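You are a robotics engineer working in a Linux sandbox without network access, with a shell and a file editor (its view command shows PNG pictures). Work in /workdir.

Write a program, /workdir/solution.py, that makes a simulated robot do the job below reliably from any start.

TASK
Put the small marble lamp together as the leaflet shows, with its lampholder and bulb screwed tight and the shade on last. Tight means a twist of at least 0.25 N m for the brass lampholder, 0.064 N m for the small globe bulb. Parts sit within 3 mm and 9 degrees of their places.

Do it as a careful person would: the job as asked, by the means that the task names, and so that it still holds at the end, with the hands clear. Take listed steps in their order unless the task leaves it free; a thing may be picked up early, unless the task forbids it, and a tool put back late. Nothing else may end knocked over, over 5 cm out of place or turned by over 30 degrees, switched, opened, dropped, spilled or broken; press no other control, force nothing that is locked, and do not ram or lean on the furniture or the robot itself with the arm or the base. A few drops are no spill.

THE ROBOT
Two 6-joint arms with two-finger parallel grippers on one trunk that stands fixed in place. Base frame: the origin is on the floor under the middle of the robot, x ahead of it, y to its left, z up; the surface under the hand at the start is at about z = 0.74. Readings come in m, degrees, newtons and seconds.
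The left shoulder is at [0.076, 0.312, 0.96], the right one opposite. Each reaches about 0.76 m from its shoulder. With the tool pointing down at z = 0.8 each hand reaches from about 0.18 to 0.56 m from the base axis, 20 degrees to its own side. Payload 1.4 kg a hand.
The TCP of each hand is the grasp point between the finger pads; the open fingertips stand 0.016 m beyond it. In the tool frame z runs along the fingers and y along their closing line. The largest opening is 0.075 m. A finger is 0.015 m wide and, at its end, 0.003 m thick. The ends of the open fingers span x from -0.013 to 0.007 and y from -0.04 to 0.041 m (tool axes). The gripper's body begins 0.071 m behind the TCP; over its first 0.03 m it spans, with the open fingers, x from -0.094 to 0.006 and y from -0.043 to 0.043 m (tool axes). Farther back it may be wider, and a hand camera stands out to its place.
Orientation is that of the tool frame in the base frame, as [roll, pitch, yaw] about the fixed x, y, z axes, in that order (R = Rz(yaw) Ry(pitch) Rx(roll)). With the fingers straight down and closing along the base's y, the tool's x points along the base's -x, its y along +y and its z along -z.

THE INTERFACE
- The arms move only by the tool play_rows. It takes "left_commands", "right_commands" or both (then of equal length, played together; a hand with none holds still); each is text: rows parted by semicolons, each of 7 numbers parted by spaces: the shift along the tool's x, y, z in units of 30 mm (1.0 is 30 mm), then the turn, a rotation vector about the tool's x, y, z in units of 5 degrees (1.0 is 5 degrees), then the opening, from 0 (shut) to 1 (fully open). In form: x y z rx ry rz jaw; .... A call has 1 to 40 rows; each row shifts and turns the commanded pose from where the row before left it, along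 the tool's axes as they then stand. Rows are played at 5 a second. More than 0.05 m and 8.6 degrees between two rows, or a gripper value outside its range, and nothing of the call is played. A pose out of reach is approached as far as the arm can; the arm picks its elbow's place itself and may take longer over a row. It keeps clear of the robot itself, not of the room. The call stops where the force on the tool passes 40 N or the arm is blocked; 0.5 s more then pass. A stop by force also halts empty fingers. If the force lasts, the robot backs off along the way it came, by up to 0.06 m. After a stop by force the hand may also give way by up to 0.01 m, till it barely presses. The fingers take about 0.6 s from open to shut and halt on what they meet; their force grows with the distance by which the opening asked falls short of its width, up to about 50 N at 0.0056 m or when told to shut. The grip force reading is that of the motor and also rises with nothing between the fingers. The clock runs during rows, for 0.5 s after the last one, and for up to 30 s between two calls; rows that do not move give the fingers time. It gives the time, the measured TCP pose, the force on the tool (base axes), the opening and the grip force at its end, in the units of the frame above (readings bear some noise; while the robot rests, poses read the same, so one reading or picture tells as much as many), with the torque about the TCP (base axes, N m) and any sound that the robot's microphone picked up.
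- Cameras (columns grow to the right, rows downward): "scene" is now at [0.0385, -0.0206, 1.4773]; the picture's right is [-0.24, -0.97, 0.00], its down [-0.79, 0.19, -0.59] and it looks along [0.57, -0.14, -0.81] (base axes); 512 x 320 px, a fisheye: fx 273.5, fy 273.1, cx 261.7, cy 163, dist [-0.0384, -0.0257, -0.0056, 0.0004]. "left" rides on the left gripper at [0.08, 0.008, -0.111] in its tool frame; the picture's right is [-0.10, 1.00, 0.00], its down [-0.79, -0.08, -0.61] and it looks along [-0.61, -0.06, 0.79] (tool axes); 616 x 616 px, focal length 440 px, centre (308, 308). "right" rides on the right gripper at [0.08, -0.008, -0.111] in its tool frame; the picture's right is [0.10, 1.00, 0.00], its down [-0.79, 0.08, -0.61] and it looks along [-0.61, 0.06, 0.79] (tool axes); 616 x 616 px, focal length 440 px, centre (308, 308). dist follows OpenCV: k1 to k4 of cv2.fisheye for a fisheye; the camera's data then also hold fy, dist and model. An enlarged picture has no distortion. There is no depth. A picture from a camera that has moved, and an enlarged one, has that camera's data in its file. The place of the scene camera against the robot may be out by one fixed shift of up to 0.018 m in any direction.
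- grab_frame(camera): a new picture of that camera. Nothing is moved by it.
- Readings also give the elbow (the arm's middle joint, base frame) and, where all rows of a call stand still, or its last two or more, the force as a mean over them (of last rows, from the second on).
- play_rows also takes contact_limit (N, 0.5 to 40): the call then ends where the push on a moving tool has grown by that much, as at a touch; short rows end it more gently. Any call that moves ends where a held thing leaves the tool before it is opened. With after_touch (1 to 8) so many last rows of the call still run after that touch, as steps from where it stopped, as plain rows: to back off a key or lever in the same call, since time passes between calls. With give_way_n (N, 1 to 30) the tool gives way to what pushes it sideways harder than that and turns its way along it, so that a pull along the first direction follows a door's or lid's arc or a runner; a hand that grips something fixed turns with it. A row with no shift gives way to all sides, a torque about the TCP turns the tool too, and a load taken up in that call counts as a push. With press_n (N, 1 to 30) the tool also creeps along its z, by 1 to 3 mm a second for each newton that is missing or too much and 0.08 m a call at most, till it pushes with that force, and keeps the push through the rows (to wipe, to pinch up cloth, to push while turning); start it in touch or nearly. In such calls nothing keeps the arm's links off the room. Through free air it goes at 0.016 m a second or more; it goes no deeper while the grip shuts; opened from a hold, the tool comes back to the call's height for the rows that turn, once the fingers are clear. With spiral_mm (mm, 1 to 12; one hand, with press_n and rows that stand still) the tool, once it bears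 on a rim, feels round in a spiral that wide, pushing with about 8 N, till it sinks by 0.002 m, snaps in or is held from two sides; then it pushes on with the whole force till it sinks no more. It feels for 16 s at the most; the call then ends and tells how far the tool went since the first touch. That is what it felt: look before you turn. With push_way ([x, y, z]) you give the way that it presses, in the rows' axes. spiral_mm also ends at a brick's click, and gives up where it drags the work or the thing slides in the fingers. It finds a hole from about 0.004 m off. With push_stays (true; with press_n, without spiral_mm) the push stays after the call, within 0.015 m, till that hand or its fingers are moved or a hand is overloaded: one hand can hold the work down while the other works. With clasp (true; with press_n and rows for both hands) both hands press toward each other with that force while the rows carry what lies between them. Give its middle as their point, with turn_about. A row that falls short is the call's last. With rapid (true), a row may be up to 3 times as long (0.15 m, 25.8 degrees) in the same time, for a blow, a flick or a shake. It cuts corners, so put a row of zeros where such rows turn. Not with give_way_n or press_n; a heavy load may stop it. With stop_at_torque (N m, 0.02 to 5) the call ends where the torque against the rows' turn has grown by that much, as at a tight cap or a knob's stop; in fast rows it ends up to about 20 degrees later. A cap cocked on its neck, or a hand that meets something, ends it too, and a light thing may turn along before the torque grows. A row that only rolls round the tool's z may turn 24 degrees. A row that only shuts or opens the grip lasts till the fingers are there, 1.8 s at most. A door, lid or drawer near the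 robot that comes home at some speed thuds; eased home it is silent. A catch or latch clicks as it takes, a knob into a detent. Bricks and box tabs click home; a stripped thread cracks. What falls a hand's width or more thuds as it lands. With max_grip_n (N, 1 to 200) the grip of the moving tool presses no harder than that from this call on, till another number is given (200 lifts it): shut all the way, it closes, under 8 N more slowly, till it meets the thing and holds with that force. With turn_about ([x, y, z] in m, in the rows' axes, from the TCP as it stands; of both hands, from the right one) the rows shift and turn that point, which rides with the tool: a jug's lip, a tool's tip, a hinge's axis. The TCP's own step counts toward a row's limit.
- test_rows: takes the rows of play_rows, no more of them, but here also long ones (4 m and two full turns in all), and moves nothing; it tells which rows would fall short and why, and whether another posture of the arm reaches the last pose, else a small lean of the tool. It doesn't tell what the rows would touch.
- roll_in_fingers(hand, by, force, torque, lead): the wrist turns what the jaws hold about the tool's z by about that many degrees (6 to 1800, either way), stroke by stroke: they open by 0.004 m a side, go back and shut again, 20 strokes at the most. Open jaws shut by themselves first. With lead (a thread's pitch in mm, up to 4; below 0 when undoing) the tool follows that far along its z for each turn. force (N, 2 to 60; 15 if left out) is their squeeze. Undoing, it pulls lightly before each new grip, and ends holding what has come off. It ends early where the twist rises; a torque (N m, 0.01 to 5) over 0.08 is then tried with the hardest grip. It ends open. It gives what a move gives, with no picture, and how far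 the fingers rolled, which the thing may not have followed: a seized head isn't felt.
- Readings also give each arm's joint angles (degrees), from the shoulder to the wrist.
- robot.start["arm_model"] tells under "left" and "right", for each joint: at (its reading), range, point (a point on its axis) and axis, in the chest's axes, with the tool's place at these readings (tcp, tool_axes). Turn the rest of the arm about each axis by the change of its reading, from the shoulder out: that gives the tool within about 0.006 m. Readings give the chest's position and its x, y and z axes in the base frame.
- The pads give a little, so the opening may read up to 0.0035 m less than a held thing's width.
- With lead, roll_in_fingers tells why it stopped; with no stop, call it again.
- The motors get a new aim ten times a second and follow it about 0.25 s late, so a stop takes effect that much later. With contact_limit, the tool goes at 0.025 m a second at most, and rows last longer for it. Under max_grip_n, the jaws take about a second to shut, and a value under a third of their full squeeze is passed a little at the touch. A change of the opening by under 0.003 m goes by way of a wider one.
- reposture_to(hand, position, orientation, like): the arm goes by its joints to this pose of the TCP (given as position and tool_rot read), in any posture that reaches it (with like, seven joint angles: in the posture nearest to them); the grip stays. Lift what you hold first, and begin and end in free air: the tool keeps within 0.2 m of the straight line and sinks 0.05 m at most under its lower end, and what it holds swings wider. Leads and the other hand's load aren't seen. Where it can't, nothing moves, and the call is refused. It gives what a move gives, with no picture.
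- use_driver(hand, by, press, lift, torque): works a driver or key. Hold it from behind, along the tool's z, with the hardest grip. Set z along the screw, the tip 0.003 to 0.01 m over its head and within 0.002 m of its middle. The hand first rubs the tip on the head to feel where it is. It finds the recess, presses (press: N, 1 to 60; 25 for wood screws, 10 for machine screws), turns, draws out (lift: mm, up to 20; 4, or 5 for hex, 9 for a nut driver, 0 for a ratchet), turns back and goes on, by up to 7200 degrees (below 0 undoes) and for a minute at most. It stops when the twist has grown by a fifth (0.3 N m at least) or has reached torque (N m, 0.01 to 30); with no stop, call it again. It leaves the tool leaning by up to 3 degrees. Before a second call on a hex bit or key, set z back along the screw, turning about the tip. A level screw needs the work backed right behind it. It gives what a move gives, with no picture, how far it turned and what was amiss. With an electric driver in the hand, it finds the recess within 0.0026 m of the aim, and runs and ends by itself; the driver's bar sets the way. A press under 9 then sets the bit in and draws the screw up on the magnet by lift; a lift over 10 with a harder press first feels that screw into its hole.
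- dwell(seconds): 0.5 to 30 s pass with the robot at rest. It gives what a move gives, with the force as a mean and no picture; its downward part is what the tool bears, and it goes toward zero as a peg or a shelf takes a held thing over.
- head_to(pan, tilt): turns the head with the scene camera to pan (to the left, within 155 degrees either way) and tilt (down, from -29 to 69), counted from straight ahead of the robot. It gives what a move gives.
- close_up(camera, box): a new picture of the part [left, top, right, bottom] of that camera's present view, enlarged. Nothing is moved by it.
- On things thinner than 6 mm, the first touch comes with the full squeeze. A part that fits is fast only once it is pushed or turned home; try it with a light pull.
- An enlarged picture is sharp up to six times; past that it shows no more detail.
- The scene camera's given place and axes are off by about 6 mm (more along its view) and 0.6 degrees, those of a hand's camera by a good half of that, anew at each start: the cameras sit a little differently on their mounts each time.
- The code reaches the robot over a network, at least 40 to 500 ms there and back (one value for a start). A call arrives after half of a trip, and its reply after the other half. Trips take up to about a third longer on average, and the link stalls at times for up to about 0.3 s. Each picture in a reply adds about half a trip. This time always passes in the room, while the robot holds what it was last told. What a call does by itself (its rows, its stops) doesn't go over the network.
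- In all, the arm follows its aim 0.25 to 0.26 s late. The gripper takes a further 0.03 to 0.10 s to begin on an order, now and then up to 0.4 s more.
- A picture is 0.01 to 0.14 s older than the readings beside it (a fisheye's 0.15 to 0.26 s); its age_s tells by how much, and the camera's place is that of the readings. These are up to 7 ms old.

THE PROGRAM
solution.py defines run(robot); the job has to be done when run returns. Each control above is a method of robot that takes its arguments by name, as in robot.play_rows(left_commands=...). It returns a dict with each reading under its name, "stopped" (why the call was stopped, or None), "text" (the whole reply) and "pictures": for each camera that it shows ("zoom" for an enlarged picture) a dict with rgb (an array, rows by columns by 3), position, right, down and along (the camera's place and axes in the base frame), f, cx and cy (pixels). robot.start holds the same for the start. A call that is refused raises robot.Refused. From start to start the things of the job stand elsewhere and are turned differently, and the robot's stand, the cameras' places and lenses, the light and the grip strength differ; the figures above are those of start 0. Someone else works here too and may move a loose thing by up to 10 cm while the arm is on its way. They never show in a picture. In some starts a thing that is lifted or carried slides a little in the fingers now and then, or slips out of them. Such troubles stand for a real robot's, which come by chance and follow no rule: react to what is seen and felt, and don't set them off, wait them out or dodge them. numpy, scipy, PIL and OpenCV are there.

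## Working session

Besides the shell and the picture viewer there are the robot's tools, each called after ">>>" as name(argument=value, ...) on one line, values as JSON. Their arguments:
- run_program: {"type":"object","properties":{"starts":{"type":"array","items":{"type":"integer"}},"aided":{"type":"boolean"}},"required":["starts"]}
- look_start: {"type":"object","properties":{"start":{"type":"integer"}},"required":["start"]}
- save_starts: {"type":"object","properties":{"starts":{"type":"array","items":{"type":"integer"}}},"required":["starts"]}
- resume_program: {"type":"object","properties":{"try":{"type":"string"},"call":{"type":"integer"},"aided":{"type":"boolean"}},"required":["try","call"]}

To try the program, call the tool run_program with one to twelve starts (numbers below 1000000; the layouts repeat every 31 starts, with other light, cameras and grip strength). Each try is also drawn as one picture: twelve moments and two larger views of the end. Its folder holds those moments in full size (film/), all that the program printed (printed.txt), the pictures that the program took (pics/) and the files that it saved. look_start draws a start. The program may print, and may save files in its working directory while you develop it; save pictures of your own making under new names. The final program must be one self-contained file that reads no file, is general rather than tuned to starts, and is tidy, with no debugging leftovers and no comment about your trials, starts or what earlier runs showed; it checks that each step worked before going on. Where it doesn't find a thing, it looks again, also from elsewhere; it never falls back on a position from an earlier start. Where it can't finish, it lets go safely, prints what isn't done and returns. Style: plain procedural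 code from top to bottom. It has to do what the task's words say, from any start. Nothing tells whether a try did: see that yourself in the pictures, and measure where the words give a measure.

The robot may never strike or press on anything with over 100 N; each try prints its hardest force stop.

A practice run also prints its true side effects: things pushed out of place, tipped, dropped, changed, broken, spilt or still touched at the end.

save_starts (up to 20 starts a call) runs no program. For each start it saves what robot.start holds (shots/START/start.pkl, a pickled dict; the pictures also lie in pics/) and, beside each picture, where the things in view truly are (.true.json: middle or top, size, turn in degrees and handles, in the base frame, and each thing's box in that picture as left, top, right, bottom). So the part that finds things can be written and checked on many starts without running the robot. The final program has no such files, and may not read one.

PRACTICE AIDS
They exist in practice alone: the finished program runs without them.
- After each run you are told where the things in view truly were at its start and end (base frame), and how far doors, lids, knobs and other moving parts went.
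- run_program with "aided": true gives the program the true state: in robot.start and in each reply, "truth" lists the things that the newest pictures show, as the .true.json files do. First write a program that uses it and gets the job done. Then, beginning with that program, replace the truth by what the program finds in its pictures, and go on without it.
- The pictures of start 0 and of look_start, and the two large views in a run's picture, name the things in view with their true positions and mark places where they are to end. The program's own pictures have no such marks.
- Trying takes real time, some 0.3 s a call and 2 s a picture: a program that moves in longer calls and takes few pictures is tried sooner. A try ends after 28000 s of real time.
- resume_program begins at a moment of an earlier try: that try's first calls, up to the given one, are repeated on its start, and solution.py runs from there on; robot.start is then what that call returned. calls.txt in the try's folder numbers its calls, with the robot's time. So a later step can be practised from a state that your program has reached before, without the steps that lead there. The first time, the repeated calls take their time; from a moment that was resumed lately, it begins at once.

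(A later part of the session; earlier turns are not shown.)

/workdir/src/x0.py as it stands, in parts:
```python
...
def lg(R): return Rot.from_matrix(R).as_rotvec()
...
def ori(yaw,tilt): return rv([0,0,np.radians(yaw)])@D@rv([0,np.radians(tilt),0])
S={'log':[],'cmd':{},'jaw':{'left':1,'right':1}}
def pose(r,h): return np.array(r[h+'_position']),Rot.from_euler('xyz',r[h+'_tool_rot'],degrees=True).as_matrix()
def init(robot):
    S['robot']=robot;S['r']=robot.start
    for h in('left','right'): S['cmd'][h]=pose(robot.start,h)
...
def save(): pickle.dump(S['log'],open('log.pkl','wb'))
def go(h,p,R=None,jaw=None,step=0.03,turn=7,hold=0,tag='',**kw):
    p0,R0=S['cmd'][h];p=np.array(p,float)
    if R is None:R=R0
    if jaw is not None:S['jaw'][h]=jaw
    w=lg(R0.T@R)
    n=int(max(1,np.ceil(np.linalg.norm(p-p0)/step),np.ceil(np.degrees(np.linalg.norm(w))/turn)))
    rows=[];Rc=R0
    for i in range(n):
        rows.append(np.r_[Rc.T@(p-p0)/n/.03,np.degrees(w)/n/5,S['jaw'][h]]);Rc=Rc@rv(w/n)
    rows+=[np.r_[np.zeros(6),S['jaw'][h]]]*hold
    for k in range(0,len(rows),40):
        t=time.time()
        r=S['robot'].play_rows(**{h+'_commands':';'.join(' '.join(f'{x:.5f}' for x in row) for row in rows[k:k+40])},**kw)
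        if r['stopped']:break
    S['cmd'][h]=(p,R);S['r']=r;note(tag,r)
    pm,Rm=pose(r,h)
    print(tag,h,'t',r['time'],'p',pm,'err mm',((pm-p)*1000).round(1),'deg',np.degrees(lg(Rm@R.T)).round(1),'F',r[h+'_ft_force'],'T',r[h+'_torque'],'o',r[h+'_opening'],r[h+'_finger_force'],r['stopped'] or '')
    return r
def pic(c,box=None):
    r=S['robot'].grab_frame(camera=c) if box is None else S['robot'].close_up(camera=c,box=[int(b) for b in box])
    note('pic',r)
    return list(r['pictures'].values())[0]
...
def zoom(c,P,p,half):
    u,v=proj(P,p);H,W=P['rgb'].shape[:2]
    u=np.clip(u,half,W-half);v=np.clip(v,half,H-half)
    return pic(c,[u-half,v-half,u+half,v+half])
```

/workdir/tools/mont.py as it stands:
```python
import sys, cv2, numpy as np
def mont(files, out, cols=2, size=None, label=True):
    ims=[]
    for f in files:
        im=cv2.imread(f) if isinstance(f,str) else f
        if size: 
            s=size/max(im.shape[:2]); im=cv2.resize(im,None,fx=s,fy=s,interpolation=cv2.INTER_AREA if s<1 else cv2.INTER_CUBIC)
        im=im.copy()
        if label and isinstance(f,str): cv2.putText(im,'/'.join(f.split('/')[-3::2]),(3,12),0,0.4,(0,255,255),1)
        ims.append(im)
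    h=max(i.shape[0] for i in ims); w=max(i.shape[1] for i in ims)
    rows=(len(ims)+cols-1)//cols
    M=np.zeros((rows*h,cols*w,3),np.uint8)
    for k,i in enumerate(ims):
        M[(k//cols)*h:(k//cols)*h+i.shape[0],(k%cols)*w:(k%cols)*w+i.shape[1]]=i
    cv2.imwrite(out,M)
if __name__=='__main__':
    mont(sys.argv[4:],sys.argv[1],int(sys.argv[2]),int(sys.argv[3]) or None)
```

>>> run_program(starts=[0])

```text
start 0: the program ran to its end; ended at 58 s after 49 calls; force stops 0; side effects: none; picture: runs/004_start0/film.png
truly, at the start (base frame, m): tall marble taper middle [0.612, 0.143, 0.77], turned 130.0 degrees; brass band middle [0.54, 0.315, 0.757], turned -90.0 degrees; brass band middle [0.54, 0.245, 0.757], turned -90.0 degrees; brass band middle [0.54, 0.175, 0.757], turned -90.0 degrees; green marble block middle [0.685, 0.233, 0.747], turned 110.0 degrees; green marble block middle [0.332, 0.318, 0.747], turned -158.0 degrees; flared marble block middle [0.301, -0.144, 0.765], turned -124.0 degrees; small linen lampshade middle [0.532, -0.312, 0.785], turned -80.0 degrees; brass lampholder middle [0.552, -0.157, 0.759], turned 78.0 degrees; small globe bulb middle [0.351, -0.49, 0.772], turned 176.0 degrees
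truly, at the end (base frame, m): tall marble taper middle [0.612, 0.143, 0.77], turned 130.0 degrees; brass band middle [0.54, 0.315, 0.757], turned -90.0 degrees; brass band middle [0.54, 0.245, 0.757], turned -90.0 degrees; brass band middle [0.54, 0.175, 0.757], turned -90.0 degrees; green marble block middle [0.685, 0.233, 0.747], turned 110.0 degrees; green marble block middle [0.332, 0.318, 0.747], turned -158.0 degrees; flared marble block middle [0.301, -0.144, 0.765], turned -124.0 degrees; small linen lampshade middle [0.532, -0.312, 0.785], turned -80.0 degrees; brass lampholder middle [0.552, -0.157, 0.759], turned 78.0 degrees; small globe bulb middle [0.351, -0.49, 0.772], turned 176.0 degrees; marble lamp foot middle [0.455, -0.03, 0.835], turned -90.0 degrees; leaflet middle [0.785, -0.159, 0.873], turned -90.0 degrees
-0.3] F [0.0, -0.3, -0.9] T [0.01, -0.02, 0.01] o 0.0751 0.0 
step2+1 right t 27.6 p [ 0.35   -0.199   1.0065] err mm [ 0.   1.  -1.5] deg [-0.1  0.2 -0.3] F [-0.9, -0.4, -1.7] T [0.05, -0.01, 0.03] o 0.0751 0.2 
step2-1 right t 28.6 p [ 0.3503 -0.1994  1.0067] err mm [0.3 0.6 0.7] deg [-0.1  0.2 -0.4] F [0.4, -0.1, 0.2] T [-0.01, 0.0, -0.02] o 0.0751 0.1 
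step2-1 right t 29.6 p [ 0.3502 -0.1992  1.0048] err mm [0.2 0.8 0.8] deg [-0.   0.3 -0.3] F [0.3, 0.7, 1.4] T [-0.05, 0.03, -0.02] o 0.0751 0.0 
step2-1 right t 30.7 p [ 0.3506 -0.1996  1.0031] err mm [0.6 0.4 1.1] deg [-0.1  0.2 -0.4] F [-0.7, 0.7, 0.2] T [0.02, 0.02, -0.05] o 0.0751 0.1 
step2-1 right t 31.7 p [ 0.3503 -0.1988  1.001 ] err mm [0.3 1.2 1. ] deg [-0.1  0.2 -0.3] F [1.1, 0.3, 0.0] T [-0.05, 0.01, 0.03] o 0.0751 0.0 
time: 33.1
left_position: [0.2455, 0.4799, 0.9656]
left_tool_rot: [179.2, 0.0, -179.8]
left_ft_force: [0.1, 0.5, 0.2]
left_torque: [0.0, 0.02, 0.02]
left_opening: 0.075
left_finger_force: 0.1
left_joint angles: [-37.8, 3.9, 0.0, 103.8, 71.8, 90.6, -37.6]
left_elbow: [0.0929, 0.3236, 1.2243]
right_position: [0.3504, -0.1989, 1.001]
right_tool_rot: [179.9, 29.8, -135.3]
right_ft_force: [0.4, -0.1, 0.6]
right_torque: [-0.01, -0.01, 0.05]
right_opening: 0.0751
right_finger_force: 0.1
right_joint angles: [15.0, -8.0, 0.0, 109.0, 52.6, 75.6, -26.3]
right_elbow: [0.0468, -0.3055, 1.218]
chest position: [-0.0002, 0.0, 0.9599]
chest axes: [[1.0, 0.0, 0.0], [0.0, 1.0, 0.0], [0.0, 0.0, 1.0]]
head pan, tilt: [-0.1, 60.0] dict_keys([])
l left t 36.7 p [0.2994 0.1517 0.9487] err mm [-0.6  1.7 -1.3] deg [0.3 0.3 0.3] F [-1.2, 0.1, -0.3] T [0.05, 0.09, 0.07] o 0.075 0.1 
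r right t 39.1 p [ 0.3007 -0.1497  0.9514] err mm [0.7 0.3 1.4] deg [-0.1 -0.4 -0.4] F [-1.1, 1.6, 1.5] T [-0.07, 0.07, -0.06] o 0.0751 0.1 
l left t 44.1 p [0.299  0.1504 0.9212] err mm [-1.   0.4  1.2] deg [-0.2 -0.4 -0.3] F [-0.8, 0.1, -0.3] T [0.0, -0.04, 0.01] o 0.075 0.0 
l left t 47.0 p [0.2996 0.1501 0.9214] err mm [-0.4  0.1  1.4] deg [ 0.  -0.  -0.1] F [-1.3, -0.5, -1.0] T [-0.02, 0.0, 0.0] o 0.0001 38.4 
l left t 51.1 p [0.302  0.1501 0.92  ] err mm [2.  0.1 0. ] deg [ 0.3 -0.2  0.1] F [2.4, -1.2, 1.4] T [0.07, 0.01, 0.06] o 0.0748 0.0 
l left t 54.4 p [0.2982 0.1507 0.9482] err mm [-1.8  0.7 -1.8] deg [ 0.7  0.2 -0.3] F [0.1, -0.5, -0.7] T [-0.01, 0.03, -0.03] o 0.0748 0.1 
r right t 57.1 p [ 0.4199 -0.0739  0.9301] err mm [-0.1 -3.9  0.1] deg [-0. -0.  0.] F [-1.5, -1.6, -0.6] T [0.02, 0.03, 0.06] o 0.0751 0.1
```

```bash
cd /workdir; grep -v "^left_\|^right_\|^chest" runs/004_start0/printed.txt | head -40 | cut -c1-400 | sed 's/ o 0.07.*//'; ls runs/004_start0/pics/*.png | tr '\n' ' '; python3 tools/mont.py v/a.png 3 512 $(ls runs/004_start0/pics/*.png | tail -n +4 | tail -11)
```

```text
zero right t 0.9 p [ 0.2753 -0.4426  0.9672] err mm [ 0.1 -0.1  0. ] deg [0. 0. 0.] F [-0.4, 0.0, -0.1] T [0.02, 0.0, 0.0]
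zero right t 1.9 p [ 0.2753 -0.4426  0.9672] err mm [ 0.1 -0.1  0. ] deg [0. 0. 0.] F [0.7, 0.5, -0.7] T [0.03, 0.03, 0.03]
zero right t 2.9 p [ 0.2753 -0.4426  0.9672] err mm [ 0.1 -0.1  0. ] deg [0. 0. 0.] F [0.7, 0.7, 0.0] T [-0.01, 0.0, -0.02]
time: 2.9
right joints allow a turn about the tool's z of: [160.0, -90.0]
head pan, tilt: [-13.7, 54.2]
dict_keys(['stopped', 'text', 'time', 'left_position', 'left_tool_rot', 'left_ft_force', 'left_mean force', 'left_torque', 'left_opening', 'left_finger_force', 'left_joint angles', 'left_elbow', 'right_position', 'right_tool_rot', 'right_ft_force', 'right_mean force', 'right_torque', 'right_opening', 'right_finger_force', 'right_joint angles', 'right_elbow', "right joints allow a turn about the to
move right t 5.5 p [ 0.3477 -0.2013  0.9995] err mm [-2.3 -1.3 -0.5] deg [-0.1  0.3 -0.3] F [-3.1, -2.5, -2.2] T [0.02, 0.05, 0.04]
zero right t 6.5 p [ 0.3476 -0.2012  0.9995] err mm [-2.4 -1.2 -0.5] deg [-0.1  0.3 -0.3] F [-0.7, -0.3, -0.3] T [0.0, 0.01, 0.0]
zero right t 7.5 p [ 0.3476 -0.2012  0.9996] err mm [-2.4 -1.2 -0.4] deg [-0.1  0.3 -0.3] F [-0.5, -0.4, -0.8] T [-0.03, 0.0, 0.04]
step0+1 right t 8.5 p [ 0.3497 -0.2008  0.9999] err mm [-2.3 -0.8 -0.1] deg [-0.   0.3 -0.3] F [-0.3, -0.4, -0.6] T [-0.03, 0.0, 0.0]
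step0+1 right t 9.5 p [ 0.3519 -0.2     0.9999] err mm [-2.1  0.  -0.1] deg [-0.1  0.2 -0.3] F [-1.5, -0.8, 1.2] T [-0.01, 0.07, 0.02]
step0+1 right t 10.5 p [ 0.354  -0.2005  1.0001] err mm [-2.  -0.5  0.1] deg [-0.1  0.2 -0.4] F [-1.4, -0.6, -2.0] T [-0.02, -0.02, -0.04]
step0+1 right t 11.6 p [ 0.3553 -0.2007  0.9992] err mm [-2.7 -0.7 -0.8] deg [-0.2  0.4 -0.4] F [-1.0, 0.1, -0.3] T [-0.03, 0.01, -0.03]
step0-1 right t 12.6 p [ 0.3549 -0.2002  0.9993] err mm [-1.1 -0.2 -0.7] deg [-0.2  0.4 -0.3] F [-0.2, 0.7, 0.4] T [-0.03, 0.0, -0.01]
step0-1 right t 13.6 p [ 0.3537 -0.201   0.999 ] err mm [-0.3 -1.  -1. ] deg [-0.1  0.3 -0.4] F [1.6, 0.3, 1.2] T [-0.04, 0.04, -0.02]
step0-1 right t 14.6 p [ 0.3529 -0.2002  0.9993] err mm [ 0.9 -0.2 -0.7] deg [-0.   0.3 -0.3] F [0.7, 0.9, 1.4] T [0.01, 0.03, 0.0]
step0-1 right t 15.6 p [ 0.351  -0.1997  0.9999] err mm [ 1.   0.3 -0.1] deg [-0.   0.1 -0.3] F [1.1, -0.9, 0.1] T [0.02, -0.03, 0.01]
step1+1 right t 16.6 p [ 0.3508 -0.1988  0.9998] err mm [ 0.8 -0.8 -0.2] deg [ 0.1  0.2 -0.3] F [0.6, -0.6, 0.6] T [0.0, -0.01, 0.01]
step1+1 right t 17.6 p [ 0.35   -0.1959  0.9999] err mm [ 0.   0.1 -0.1] deg [ 0.1  0.3 -0.2] F [-0.5, -0.7, 0.3] T [-0.03, 0.0, 0.0]
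step1+1 right t 18.6 p [ 0.35   -0.1937  0.9998] err mm [ 0.   0.3 -0.2] deg [ 0.1  0.1 -0.1] F [0.2, -0.4, 0.0] T [0.04, 0.02, 0.03]
step1+1 right t 19.6 p [ 0.3497 -0.1925  0.9998] err mm [-0.3 -0.5 -0.2] deg [ 0.2  0.2 -0.1] F [0.3, 0.1, -0.5] T [-0.05, 0.04, -0.01]
step1-1 right t 20.6 p [ 0.3498 -0.1937  0.9998] err mm [-0.2  0.3 -0.2] deg [ 0.1  0.1 -0.3] F [-1.0, -0.9, -0.5] T [0.04, 0.02, 0.0]
step1-1 right t 21.6 p [ 0.3506 -0.1951  0.9997] err mm [ 0.6  0.9 -0.3] deg [ 0.1  0.1 -0.2] F [0.9, 1.5, 1.0] T [-0.02, 0.01, -0.02]
step1-1 right t 22.6 p [ 0.3505 -0.1963  0.9994] err mm [ 0.5  1.7 -0.6] deg [-0.   0.1 -0.3] F [-0.3, 1.3, -0.2] T [-0.01, 0.0, -0.03]
step1-1 right t 23.6 p [ 0.351  -0.1977  0.9992] err mm [ 1.   2.3 -0.8] deg [-0.  -0.  -0.4] F [-0.5, 0.9, 0.0] T [0.02, -0.02, 0.0]
step2+1 right t 24.6 p [ 0.3506 -0.1982  1.0002] err mm [ 0.6  1.8 -1.8] deg [-0.1  0.2 -0.4] F [0.0, 0.4, -1.3] T [0.0, -0.01, -0.02]
step2+1 right t 25.6 p [ 0.3504 -0.1988  1.0027] err mm [ 0.4  1.2 -1.3] deg [-0.   0.3 -0.3] F [-0.3, -0.1, -0.7] T [0.02, -0.02, 0.0]
step2+1 right t 26.6 p [ 0.3497 -0.1994  1.0035] err mm [-0.3  0.6 -2.5] deg [-0.1  0.3 -0.3] F [0.0, -0.3, -0.9] T [0.01, -0.02, 0.01]
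step2+1 right t 27.6 p [ 0.35   -0.199   1.0065] err mm [ 0.   1.  -1.5] deg [-0.1  0.2 -0.3] F [-0.9, -0.4, -1.7] T [0.05, -0.01, 0.03]
step2-1 right t 28.6 p [ 0.3503 -0.1994  1.0067] err mm [0.3 0.6 0.7] deg [-0.1  0.2 -0.4] F [0.4, -0.1, 0.2] T [-0.01, 0.0, -0.02]
step2-1 right t 29.6 p [ 0.3502 -0.1992  1.0048] err mm [0.2 0.8 0.8] deg [-0.   0.3 -0.3] F [0.3, 0.7, 1.4] T [-0.05, 0.03, -0.02]
step2-1 right t 30.7 p [ 0.3506 -0.1996  1.0031] err mm [0.6 0.4 1.1] deg [-0.1  0.2 -0.4] F [-0.7, 0.7, 0.2] T [0.02, 0.02, -0.05]
step2-1 right t 31.7 p [ 0.3503 -0.1988  1.001 ] err mm [0.3 1.2 1. ] deg [-0.1  0.2 -0.3] F [1.1, 0.3, 0.0] T [-0.05, 0.01, 0.03]
time: 33.1
head pan, tilt: [-0.1, 60.0] dict_keys([])
l left t 36.7 p [0.2994 0.1517 0.9487] err mm [-0.6  1.7 -1.3] deg [0.3 0.3 0.3] F [-1.2, 0.1, -0.3] T [0.05, 0.09, 0.07]
r right t 39.1 p [ 0.3007 -0.1497  0.9514] err mm [0.7 0.3 1.4] deg [-0.1 -0.4 -0.4] F [-1.1, 1.6, 1.5] T [-0.07, 0.07, -0.06]
l left t 44.1 p [0.299  0.1504 0.9212] err mm [-1.   0.4  1.2] deg [-0.2 -0.4 -0.3] F [-0.8, 0.1, -0.3] T [0.0, -0.04, 0.01]
l left t 47.0 p [0.2996 0.1501 0.9214] err mm [-0.4  0.1  1.4] deg [ 0.  -0.  -0.1] F [-1.3, -0.5, -1.0] T [-0.02, 0.0, 0.0] o 0.0001 38.4 
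runs/004_start0/pics/000_left.png runs/004_start0/pics/000_right.png runs/004_start0/pics/000_scene.png runs/004_start0/pics/041_scene.png runs/004_start0/pics/042_zoom.png runs/004_start0/pics/043_zoom.png runs/004_start0/pics/045_right.png runs/004_start0/pics/046_zoom.png runs/004_start0/pics/049_left.png runs/004_start0/pics/052_right.png runs/004_start0/pics/053_zoom.png runs/004_start0/pics/055_zoom.png runs/004_start0/pics/058_right.png runs/004_start0/pics/059_zoom.png 
```

View /workdir/v/a.png

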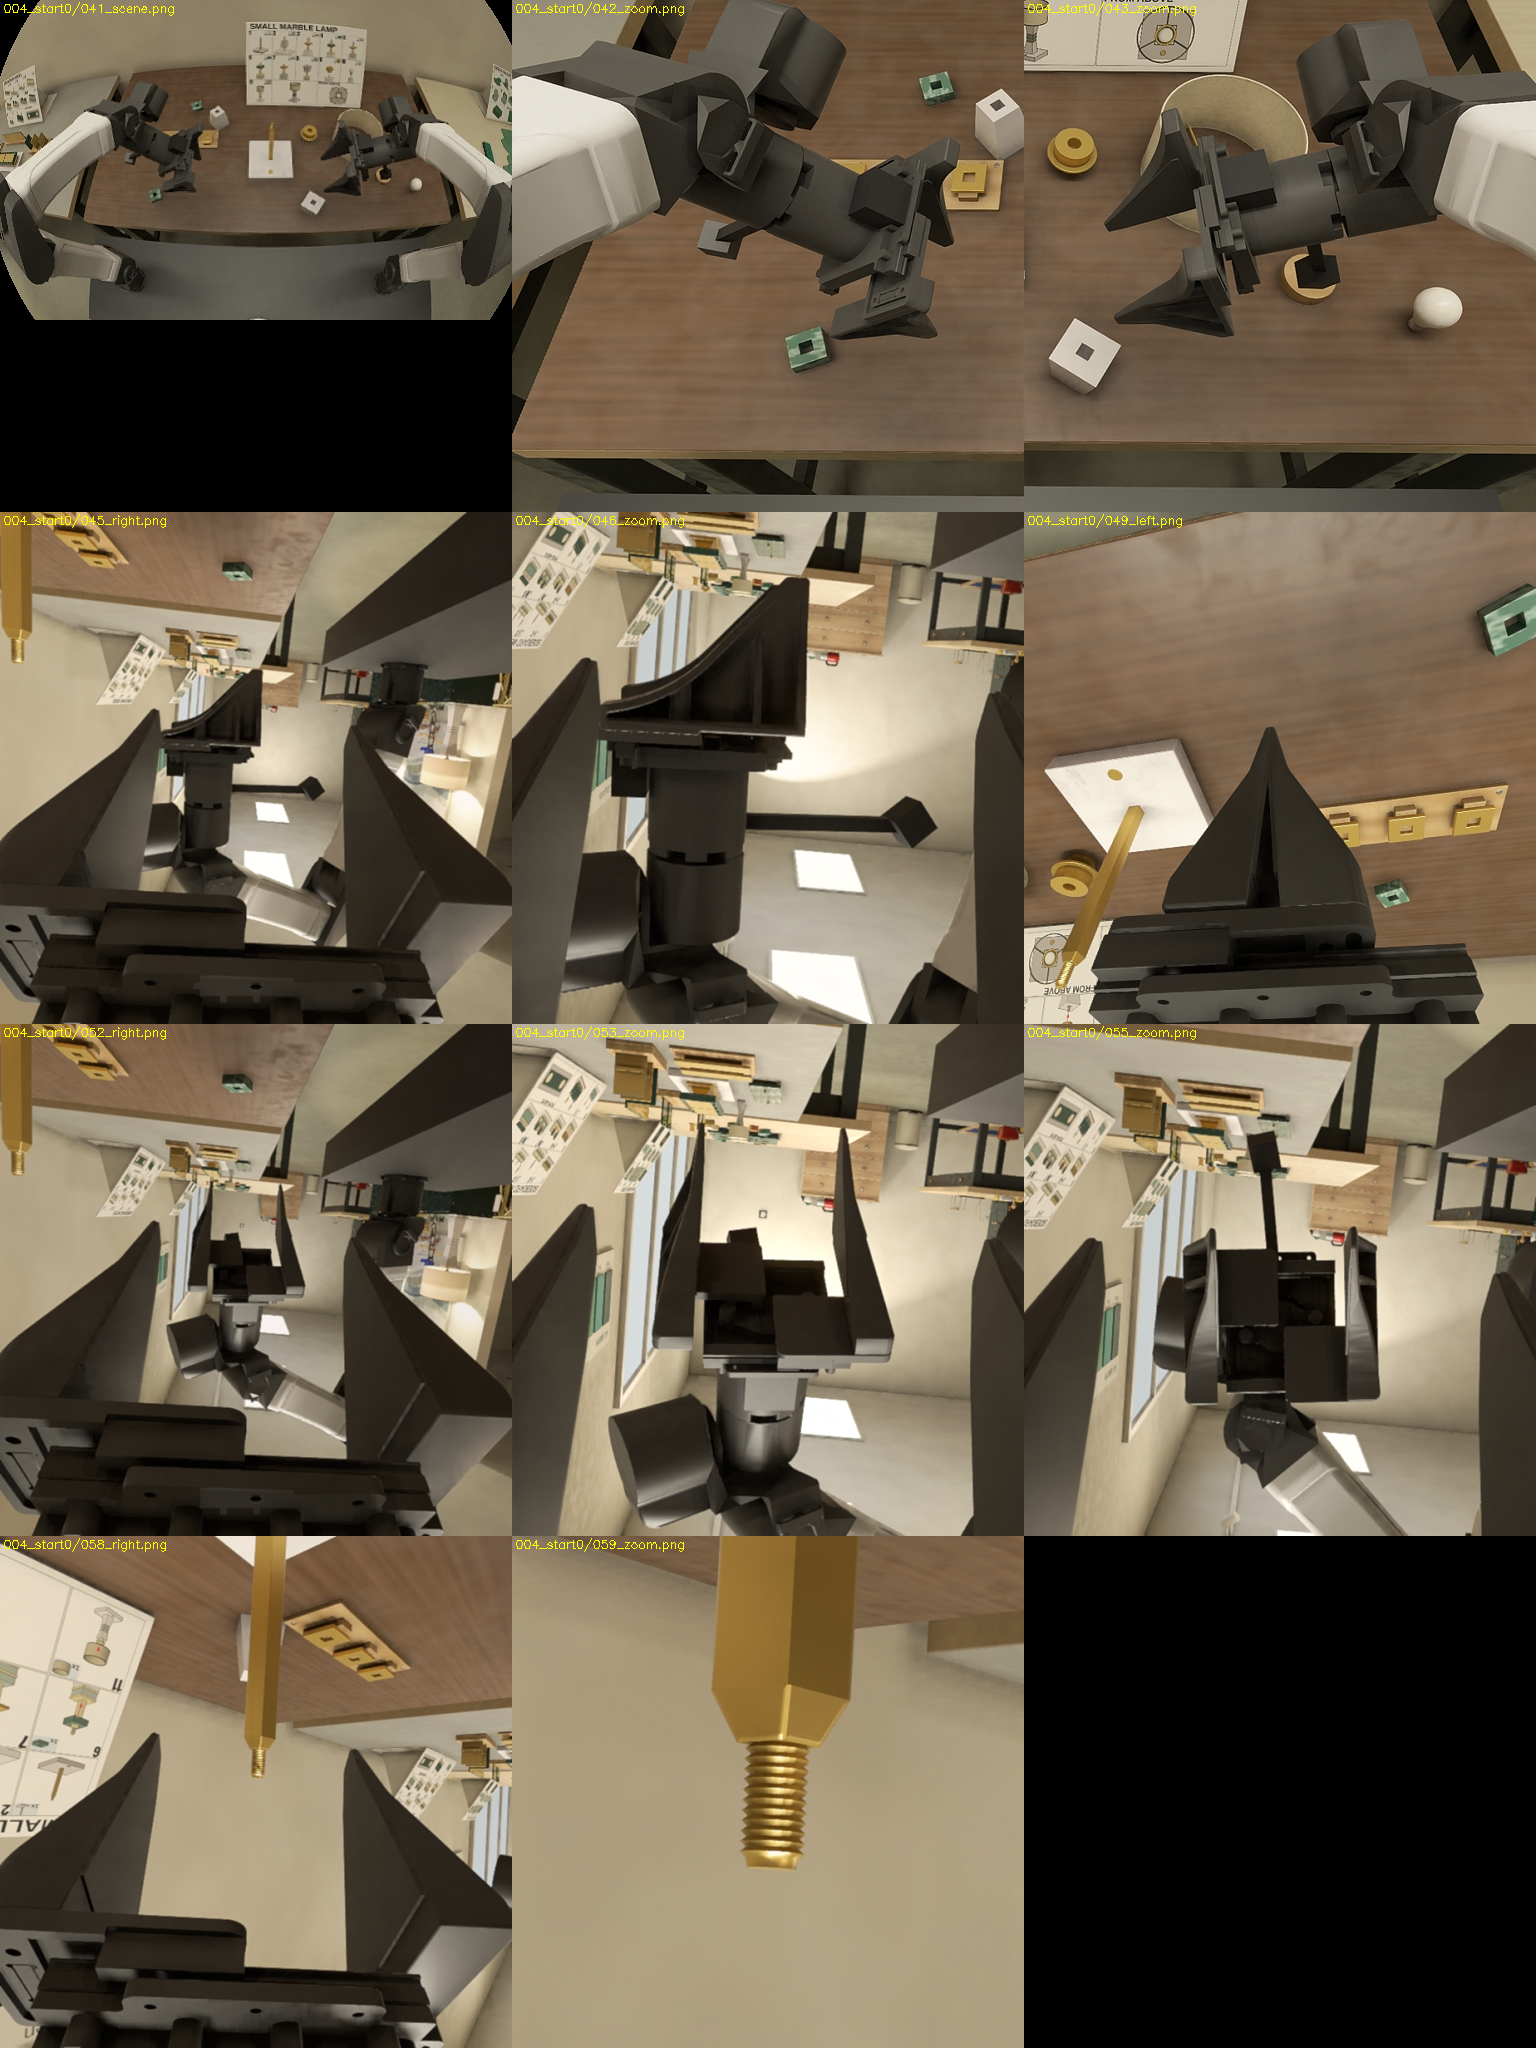

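```bash
cd /workdir; cat src/x0.py > solution.py; cat >> solution.py <<'EOF'
def run(robot):
    init(robot)
    robot.head_to(pan=0,tilt=60)
    go('left',[.15,.55,.97],ori(40,-10));go('right',[.15,-.55,.97],ori(-40,-10))
    P=pic('scene')
    T={'taper':[0.612, 0.143, 0.77],'band':[0.54, 0.245, 0.757],'green':[0.332, 0.318, 0.747],'flared':[0.301, -0.144, 0.765],'shade':[0.532, -0.312, 0.785],'holder':[0.552, -0.157, 0.759],'bulb':[0.351, -0.49, 0.772],'foot':[.455,-.03,.83],'ring':[.39,-.37,.75]}
    for k,p in T.items(): zoom('scene',P,p,42)
    for b in([70,60,230,220],[180,60,340,220],[290,60,450,220]): pic('scene',b)
    def view(h,k,yaw,tilt,d,half,dz=0):
        R=ori(yaw,tilt);p=np.array(T[k])-R[:,2]*d+[0,0,dz]
        go(h,[*S['cmd'][h][0][:2],.97]);go(h,[p[0],p[1],.97],R);go(h,p,R,tag=k)
        P=pic(h);zoom(h,P,T[k],half)
    view('left','green',0,-35,.06,90)
    view('left','band',0,-35,.06,90)
    view('left','band',0,-15,.08,90)
    view('left','taper',-20,-45,.08,110)
    view('right','bulb',-50,-50,.09,110)
    view('right','flared',40,-50,.08,110)
    view('right','flared',40,-10,.08,110)
    view('right','holder',10,-50,.09,110)
    view('right','holder',10,-15,.08,110)
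    view('right','shade',0,-10,.16,200)
    view('right','foot',30,-50,.12,200)
    save()
EOF
```

```text
(no output)
```

>>> run_program(starts=[0], aided=true)

```text
start 0: the program ran to its end; ended at 82 s after 71 calls; force stops 0; side effects: none; picture: runs/005_start0/film.png
truly, at the start (base frame, m): tall marble taper middle [0.612, 0.143, 0.77], turned 130.0 degrees; brass band middle [0.54, 0.315, 0.757], turned -90.0 degrees; brass band middle [0.54, 0.245, 0.757], turned -90.0 degrees; brass band middle [0.54, 0.175, 0.757], turned -90.0 degrees; green marble block middle [0.685, 0.233, 0.747], turned 110.0 degrees; green marble block middle [0.332, 0.318, 0.747], turned -158.0 degrees; flared marble block middle [0.301, -0.144, 0.765], turned -124.0 degrees; small linen lampshade middle [0.532, -0.312, 0.785], turned -80.0 degrees; brass lampholder middle [0.552, -0.157, 0.759], turned 78.0 degrees; small globe bulb middle [0.351, -0.49, 0.772], turned 176.0 degrees
truly, at the end (base frame, m): tall marble taper middle [0.612, 0.143, 0.77], turned 130.0 degrees; brass band middle [0.54, 0.315, 0.757], turned -90.0 degrees; brass band middle [0.54, 0.245, 0.757], turned -90.0 degrees; brass band middle [0.54, 0.175, 0.757], turned -90.0 degrees; green marble block middle [0.685, 0.233, 0.747], turned 110.0 degrees; green marble block middle [0.332, 0.318, 0.747], turned -158.0 degrees; flared marble block middle [0.301, -0.144, 0.765], turned -124.0 degrees; small linen lampshade middle [0.532, -0.312, 0.785], turned -80.0 degrees; brass lampholder middle [0.552, -0.157, 0.759], turned 78.0 degrees; small globe bulb middle [0.351, -0.49, 0.772], turned 176.0 degrees; marble lamp foot middle [0.455, -0.03, 0.835], turned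 -90.0 degrees; leaflet middle [0.785, -0.159, 0.873], turned -90.0 degrees
, 1.3, 2.8] T [0.03, 0.06, -0.08] o 0.0751 0.0 
flared right t 48.9 p [ 0.2859 -0.3364  0.9702] err mm [  31.8 -153.   153.8] deg [  0.1  -0.3 -53.9] F [0.8, -0.2, 0.8] T [0.0, -0.02, 0.0] o 0.0751 0.0 
 right t 51.8 p [ 0.2872 -0.3363  1.1271] err mm [  33.1 -152.9  157.1] deg [ -0.   -0.1 -53.8] F [-0.7, 0.4, -2.4] T [-0.05, -0.06, 0.02] o 0.0751 0.2 
 right t 53.6 p [ 0.3185 -0.3425  1.1251] err mm [  28.1 -189.6  155.1] deg [  2.7 -12.9 -53.3] F [-1.8, 0.6, -4.0] T [-0.02, -0.05, 0.03] o 0.0751 0.0 
flared right t 55.4 p [ 0.3478 -0.3492  1.0045] err mm [  57.4 -196.3  160.7] deg [  2.8 -13.2 -53.3] F [1.6, -0.4, 1.8] T [0.06, 0.02, 0.01] o 0.0751 0.1 
 right t 58.1 p [ 0.3159 -0.3441  1.1243] err mm [  25.5 -191.2  154.3] deg [  2.7 -13.  -53.5] F [-1.9, -0.5, -3.4] T [-0.02, -0.04, -0.01] o 0.0751 0.1 
 right t 60.5 p [ 0.4138 -0.5075  1.1601] err mm [ -70.3 -338.5  190.1] deg [  2.9 -13.1 -53.1] F [2.7, 0.3, 2.5] T [0.02, 0.06, 0.01] o 0.0751 0.0 
holder right t 62.5 p [ 0.45   -0.5181  1.0077] err mm [ -34.1 -349.1  190.8] deg [  2.9 -13.1 -53.3] F [1.5, -1.3, 2.6] T [0.03, 0.07, 0.03] o 0.0751 0.3 
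 right t 65.5 p [ 0.4154 -0.507   1.1565] err mm [ -68.7 -338.   186.5] deg [  3.  -13.3 -53.4] F [-2.5, 0.7, -2.2] T [-0.04, -0.06, 0.02] o 0.0751 0.2 
 right t 67.1 p [ 0.4383 -0.5274  1.1618] err mm [ -93.3 -366.8  191.8] deg [ -0.9 -25.1 -53.5] F [2.8, -0.2, 1.9] T [0.02, 0.08, 0.04] o 0.0751 0.0 
holder right t 68.9 p [ 0.4846 -0.5569  1.0415] err mm [ -47.  -396.3  205.2] deg [ -0.8 -25.5 -53.6] F [2.2, -0.8, 2.4] T [0.05, 0.07, -0.03] o 0.0751 0.0 
 right t 71.6 p [ 0.4384 -0.528   1.161 ] err mm [ -93.2 -367.4  191. ] deg [ -0.8 -25.  -53.7] F [-2.7, 2.3, -2.3] T [-0.02, -0.05, -0.02] o 0.0751 0.1 
 right t 73.6 p [ 0.3058 -0.5984  1.121 ] err mm [-198.4 -286.4  151. ] deg [ -0.7 -24.8 -53.6] F [0.9, 0.7, 0.4] T [0.01, -0.01, -0.04] o 0.0751 0.1 
shade right t 74.6 p [ 0.3155 -0.6027  1.0958] err mm [-188.7 -290.7  153.2] deg [ -0.5 -24.7 -53.3] F [1.0, -2.4, 2.3] T [0.03, 0.0, 0.0] o 0.0751 0.1 
 right t 76.5 p [ 0.3067 -0.5956  1.1188] err mm [-197.5 -283.6  148.8] deg [ -0.6 -24.9 -53.2] F [-2.6, 3.9, -4.2] T [-0.06, -0.02, 0.05] o 0.0751 0.0 
 right t 79.1 p [ 0.423  -0.3564  1.1185] err mm [  47.6 -280.4  148.5] deg [ -0.5 -25.2 -53.4] F [1.9, 0.1, 2.5] T [0.04, 0.06, 0.04] o 0.0751 0.0 
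foot right t 80.5 p [ 0.446  -0.3698  1.0631] err mm [  70.6 -293.8  156. ] deg [ -0.6 -25.3 -53.6] F [0.0, 0.9, 1.1] T [-0.01, 0.01, -0.02] o 0.0751 0.0
```

```bash
cd /workdir; head -20 runs/005_start0/printed.txt | sed 's/ F \[.* o / o /' | cut -c1-250; python3 - <<'EOF'
import pickle
L=pickle.load(open('/workdir/runs/005_start0/log.pkl','rb'))
seen=set()
for t,r,c in L:
    for l in r['text'].split('\n'):
        if not l.startswith(('left_','right_','time','chest','head')) and 'joints allow' not in l and 'times' not in l and l not in seen: seen.add(l);print(t,l)
EOF
```

```text
 left t 3.4 p [0.1514 0.5493 0.972 ] err mm [ 1.4 -0.7  2. ] deg [-0.   0.4  0. ] o 0.075 0.0 
 right t 5.4 p [ 0.1491 -0.5482  0.9694] err mm [-0.9  1.8 -0.6] deg [ 0.  -0.  -0.1] o 0.0751 0.1 
 left t 12.2 p [0.1518 0.5495 0.972 ] err mm [ 1.8 -0.5  2. ] deg [ 0.   0.1 -0.1] o 0.075 0.2 
 left t 15.0 p [0.298  0.3161 0.9723] err mm [ 0.4 -1.9  2.3] deg [-0.3 -0.  -0.2] o 0.075 0.0 
green left t 17.0 p [0.2997 0.3188 0.8257] err mm [ 2.1  0.8 29.6] deg [-0.2 -0.1  0. ] o 0.075 0.1 
 left t 19.9 p [0.299  0.3164 0.9937] err mm [ 1.4 -1.6 23.7] deg [-0.3  0.1  0.2] o 0.075 0.0 
 left t 22.3 p [0.5042 0.2444 0.9923] err mm [-1.4 -0.6 22.3] deg [-0.3 -0.  -0. ] o 0.075 0.1 
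band left t 24.4 p [0.5054 0.2436 0.8327] err mm [-0.2 -1.4 26.6] deg [-0.3 -0.1  0.1] o 0.075 0.0 
 left t 27.3 p [0.5037 0.2444 0.9913] err mm [-1.9 -0.6 21.3] deg [-0.2  0.4  0.1] o 0.075 0.2 
 left t 28.7 p [0.5187 0.2439 0.9962] err mm [-0.6 -1.1 26.2] deg [ 0.4 -0.2  0. ] o 0.075 0.1 
band left t 30.5 p [0.519  0.2447 0.8625] err mm [-0.3 -0.3 28.2] deg [ 0.1 -0.4  0. ] o 0.075 0.1 
 left t 33.2 p [0.5168 0.246  0.9974] err mm [-2.5  1.  27.4] deg [ 0.1 -0.3  0. ] o 0.075 0.0 
 left t 35.4 p [0.5586 0.1629 0.9928] err mm [-0.2  0.6 22.8] deg [0.1 0.3 0.3] o 0.075 0.1 
taper left t 37.2 p [0.5577 0.1638 0.8555] err mm [-1.1  1.5 28.9] deg [-0.  -0.2  0.2] o 0.075 0.0 
 right t 39.1 p [ 0.1493 -0.5485  0.9695] err mm [-0.7  1.5 -0.5] deg [-0.1  0.1 -0. ] o 0.0751 0.0 
 right t 41.3 p [ 0.3075 -0.4366  0.9699] err mm [ 0.8  0.6 -0.1] deg [0.1 0.  0.2] o 0.0751 0.1 
bulb right t 43.1 p [ 0.3092 -0.4377  0.831 ] err mm [ 2.5 -0.5  1.1] deg [ 0.  -0.2  0.1] o 0.0751 0.1 
 right t 45.9 p [ 0.3076 -0.4391  0.9699] err mm [ 0.9 -1.9 -0.1] deg [ 0.1  0.1 -0.1] o 0.0751 0.2 
 right t 47.9 p [ 0.2859 -0.3372  0.9695] err mm [  31.8 -153.8   -0.5] deg [  0.   -0.2 -54.1] o 0.0751 0.0 
flared right t 48.9 p [ 0.2859 -0.3364  0.9702] err mm [  31.8 -153.   153.8] deg [  0.1  -0.3 -53.9] o 0.0751 0.0 
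pic taken
green left hand out of reach, approached as far as the arm can: row 6 (row 6: the arm would meet the robot's body; short by 0.025 m and 0.0 degrees)
 right hand out of reach, approached as far as the arm can: row 6 (row 6: the arm would meet the robot's body; short by 0.016 m and 5.0 degrees)
flared right hand out of reach, approached as far as the arm can: row 1 (row 1: the arm would meet the robot's body; short by 0.027 m and 0.0 degrees)
 right hand out of reach, approached as far as the arm can: row 5 (row 5: joint 4 at its end (1 is at the shoulder); short by 0.007 m and 6.0 degrees)
 right hand out of reach, approached as far as the arm can: row 4 (row 4: joint 4 at its end (1 is at the shoulder); short by 0.008 m and 5.0 degrees)
```

```bash
cd /workdir; ls runs/005_start0/pics/*.png | xargs -n1 basename | tr '\n' ' '; F=($(ls runs/005_start0/pics/*.png)); python3 tools/mont.py v/a.png 3 512 ${F[13]} ${F[14]} ${F[15]} ${F[17]} ${F[19]} ${F[21]} ${F[23]} ${F[25]} ${F[3]}
```

```text
000_left.png 000_right.png 000_scene.png 005_scene.png 006_zoom.png 007_zoom.png 008_zoom.png 009_zoom.png 010_zoom.png 011_zoom.png 012_zoom.png 013_zoom.png 014_zoom.png 015_zoom.png 016_zoom.png 017_zoom.png 023_left.png 024_zoom.png 029_left.png 030_zoom.png 035_left.png 036_zoom.png 041_left.png 042_zoom.png 047_right.png 048_zoom.png 053_right.png 054_zoom.png 059_right.png 060_zoom.png 065_right.png 066_zoom.png 071_right.png 072_zoom.png 077_right.png 078_zoom.png 083_right.png 084_zoom.png 
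```

View /workdir/v/a.png

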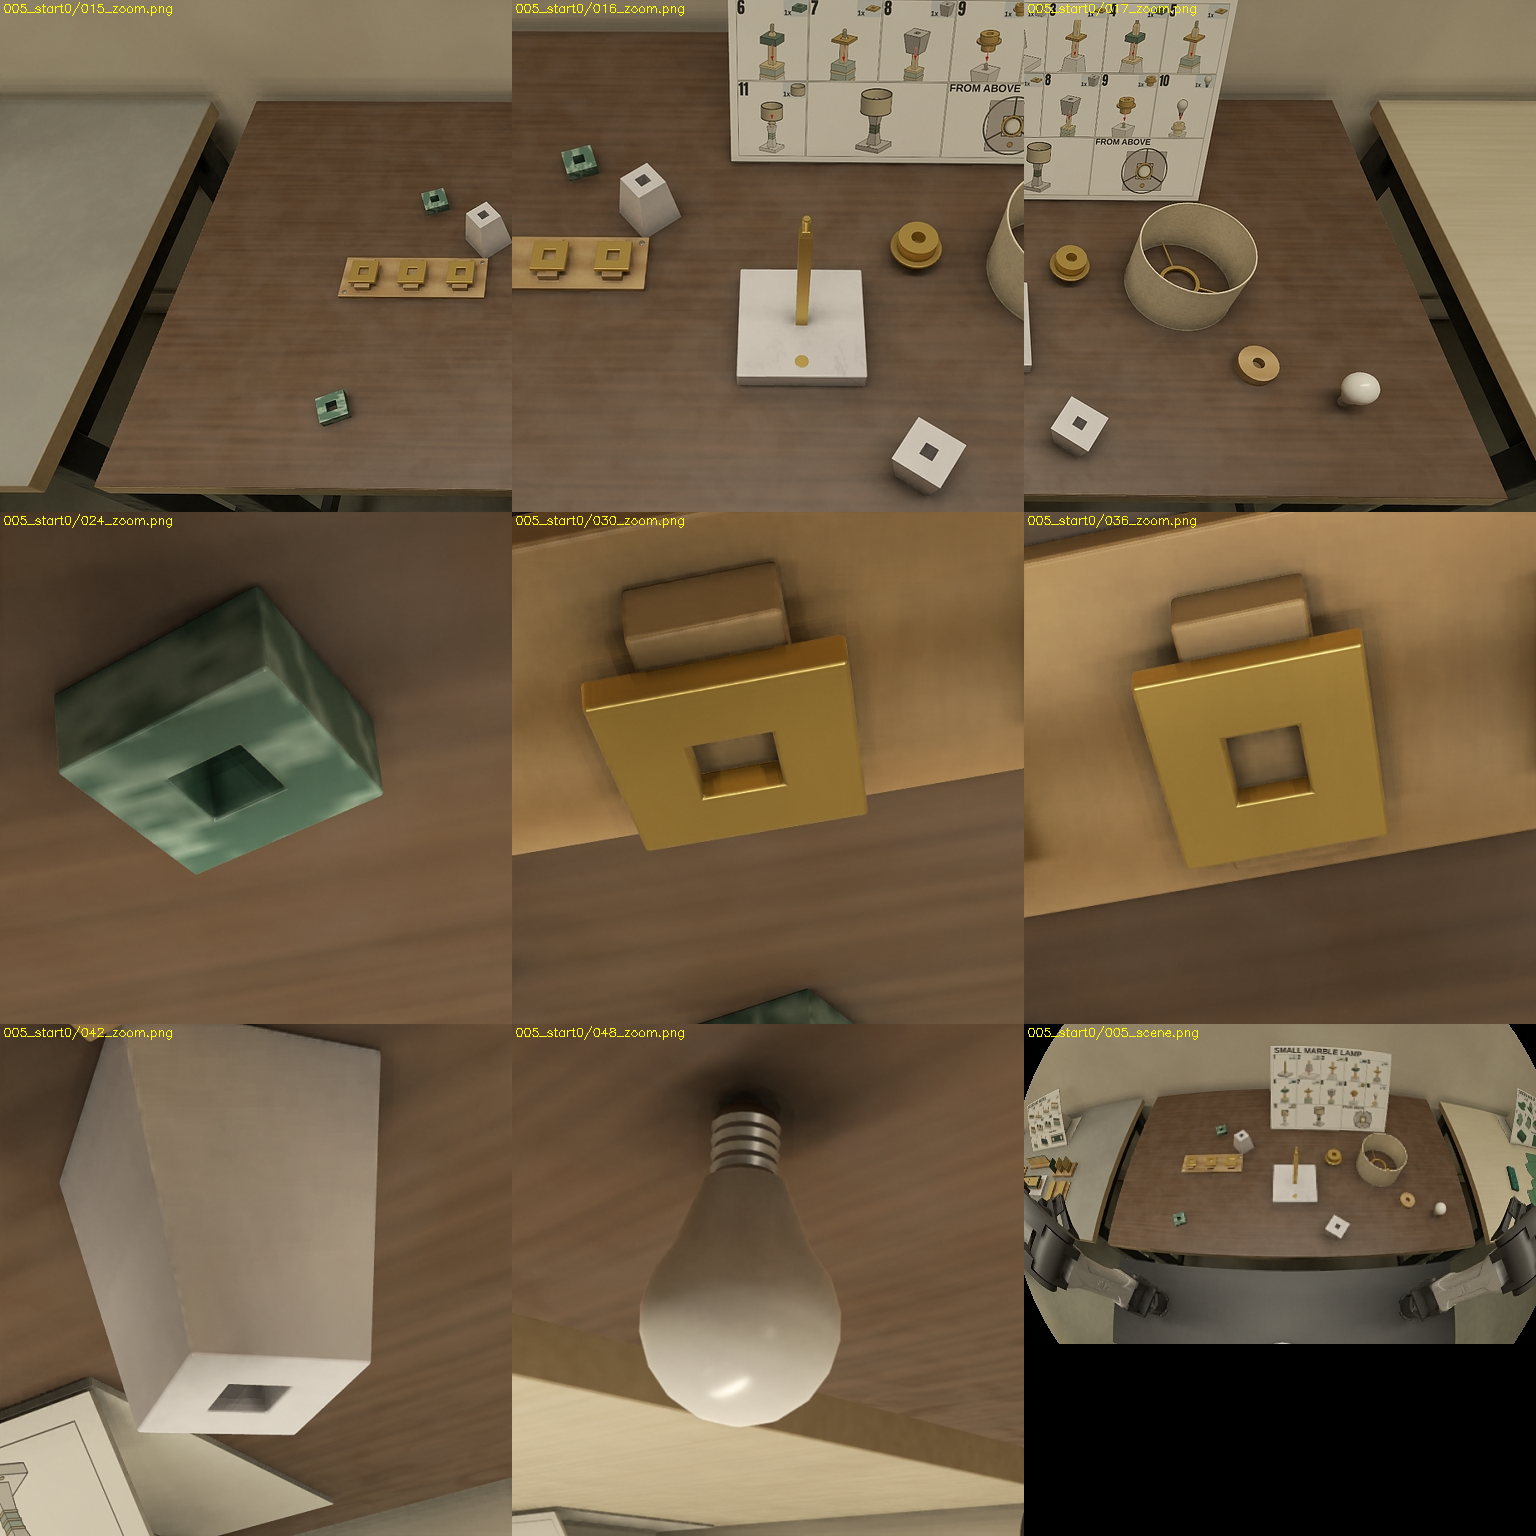

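```bash
cd /workdir; python3 - <<'EOF'
s=open('src/x0.py').read()
s=s.replace("        if r['stopped']:break\n    S['cmd'][h]=(p,R);","        if r['stopped'] or 'out of reach' in r['text']:break\n    S['cmd'][h]=pose(r,h) if r['stopped'] or 'out of reach' in r['text'] else (p,R);")
s=s.replace("r['stopped'] or '')","extra(r))")
s+='''
def extra(r): return ' | '.join(l for l in r['text'].split('\\n') if not l.startswith(('left_','right_','time','chest','head')) and 'joints allow' not in l)
def test(h,p,R):
    p0,R0=S['cmd'][h]
    row=np.r_[R0.T@(p-p0)/.03,np.degrees(lg(R0.T@R))/5,1]
    return S['robot'].test_rows(**{h+'_commands':' '.join(f'{x:.5f}' for x in row)})
'''
open('src/x0.py','w').write(s)
EOF
cat src/x0.py > solution.py; cat >> solution.py <<'EOF'
def run(robot):
    init(robot)
    robot.head_to(pan=0,tilt=60)
    go('left',[.15,.55,.97],ori(40,-10))
    T={'taper':[0.612, 0.143, 0.77],'band':[0.54, 0.245, 0.757],'green':[0.332, 0.318, 0.747],'flared':[0.301, -0.144, 0.765],'shade':[0.532, -0.312, 0.785],'holder':[0.552, -0.157, 0.759],'bulb':[0.351, -0.49, 0.772],'foot':[.455,-.03,.83],'ring':[.39,-.37,.75]}
    for p,R in (([.4,-.3,.9],ori(0,-30)),([.28,-.3,.8],ori(0,-40)),([.7,-.3,.9],ori(0,-10))):
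        t=time.time();r=test('right',np.array(p),R);r.pop('truth',None);print(time.time()-t,r)
    def view(h,k,yaw,tilt,d,half,dz=0):
        R=ori(yaw,tilt);p=np.array(T[k])-R[:,2]*d+[0,0,dz]
        go(h,[*S['cmd'][h][0][:2],.97]);go(h,[p[0],p[1],.97],R);go(h,p,R,tag=k)
        P=pic(h);zoom(h,P,T[k],half)
    view('right','flared',40,-10,.08,110)
    view('right','flared',60,-40,.04,130)
    view('right','foot',35,-45,.12,200)
    view('right','holder',20,-55,.06,130)
    view('right','holder',10,-15,.08,110)
    view('right','shade',0,-10,.16,200)
    T['shade']=[0.55, -0.312, 0.75]
    view('right','shade',0,-5,.12,200)
    save()
EOF
```

```text
(no output)
```

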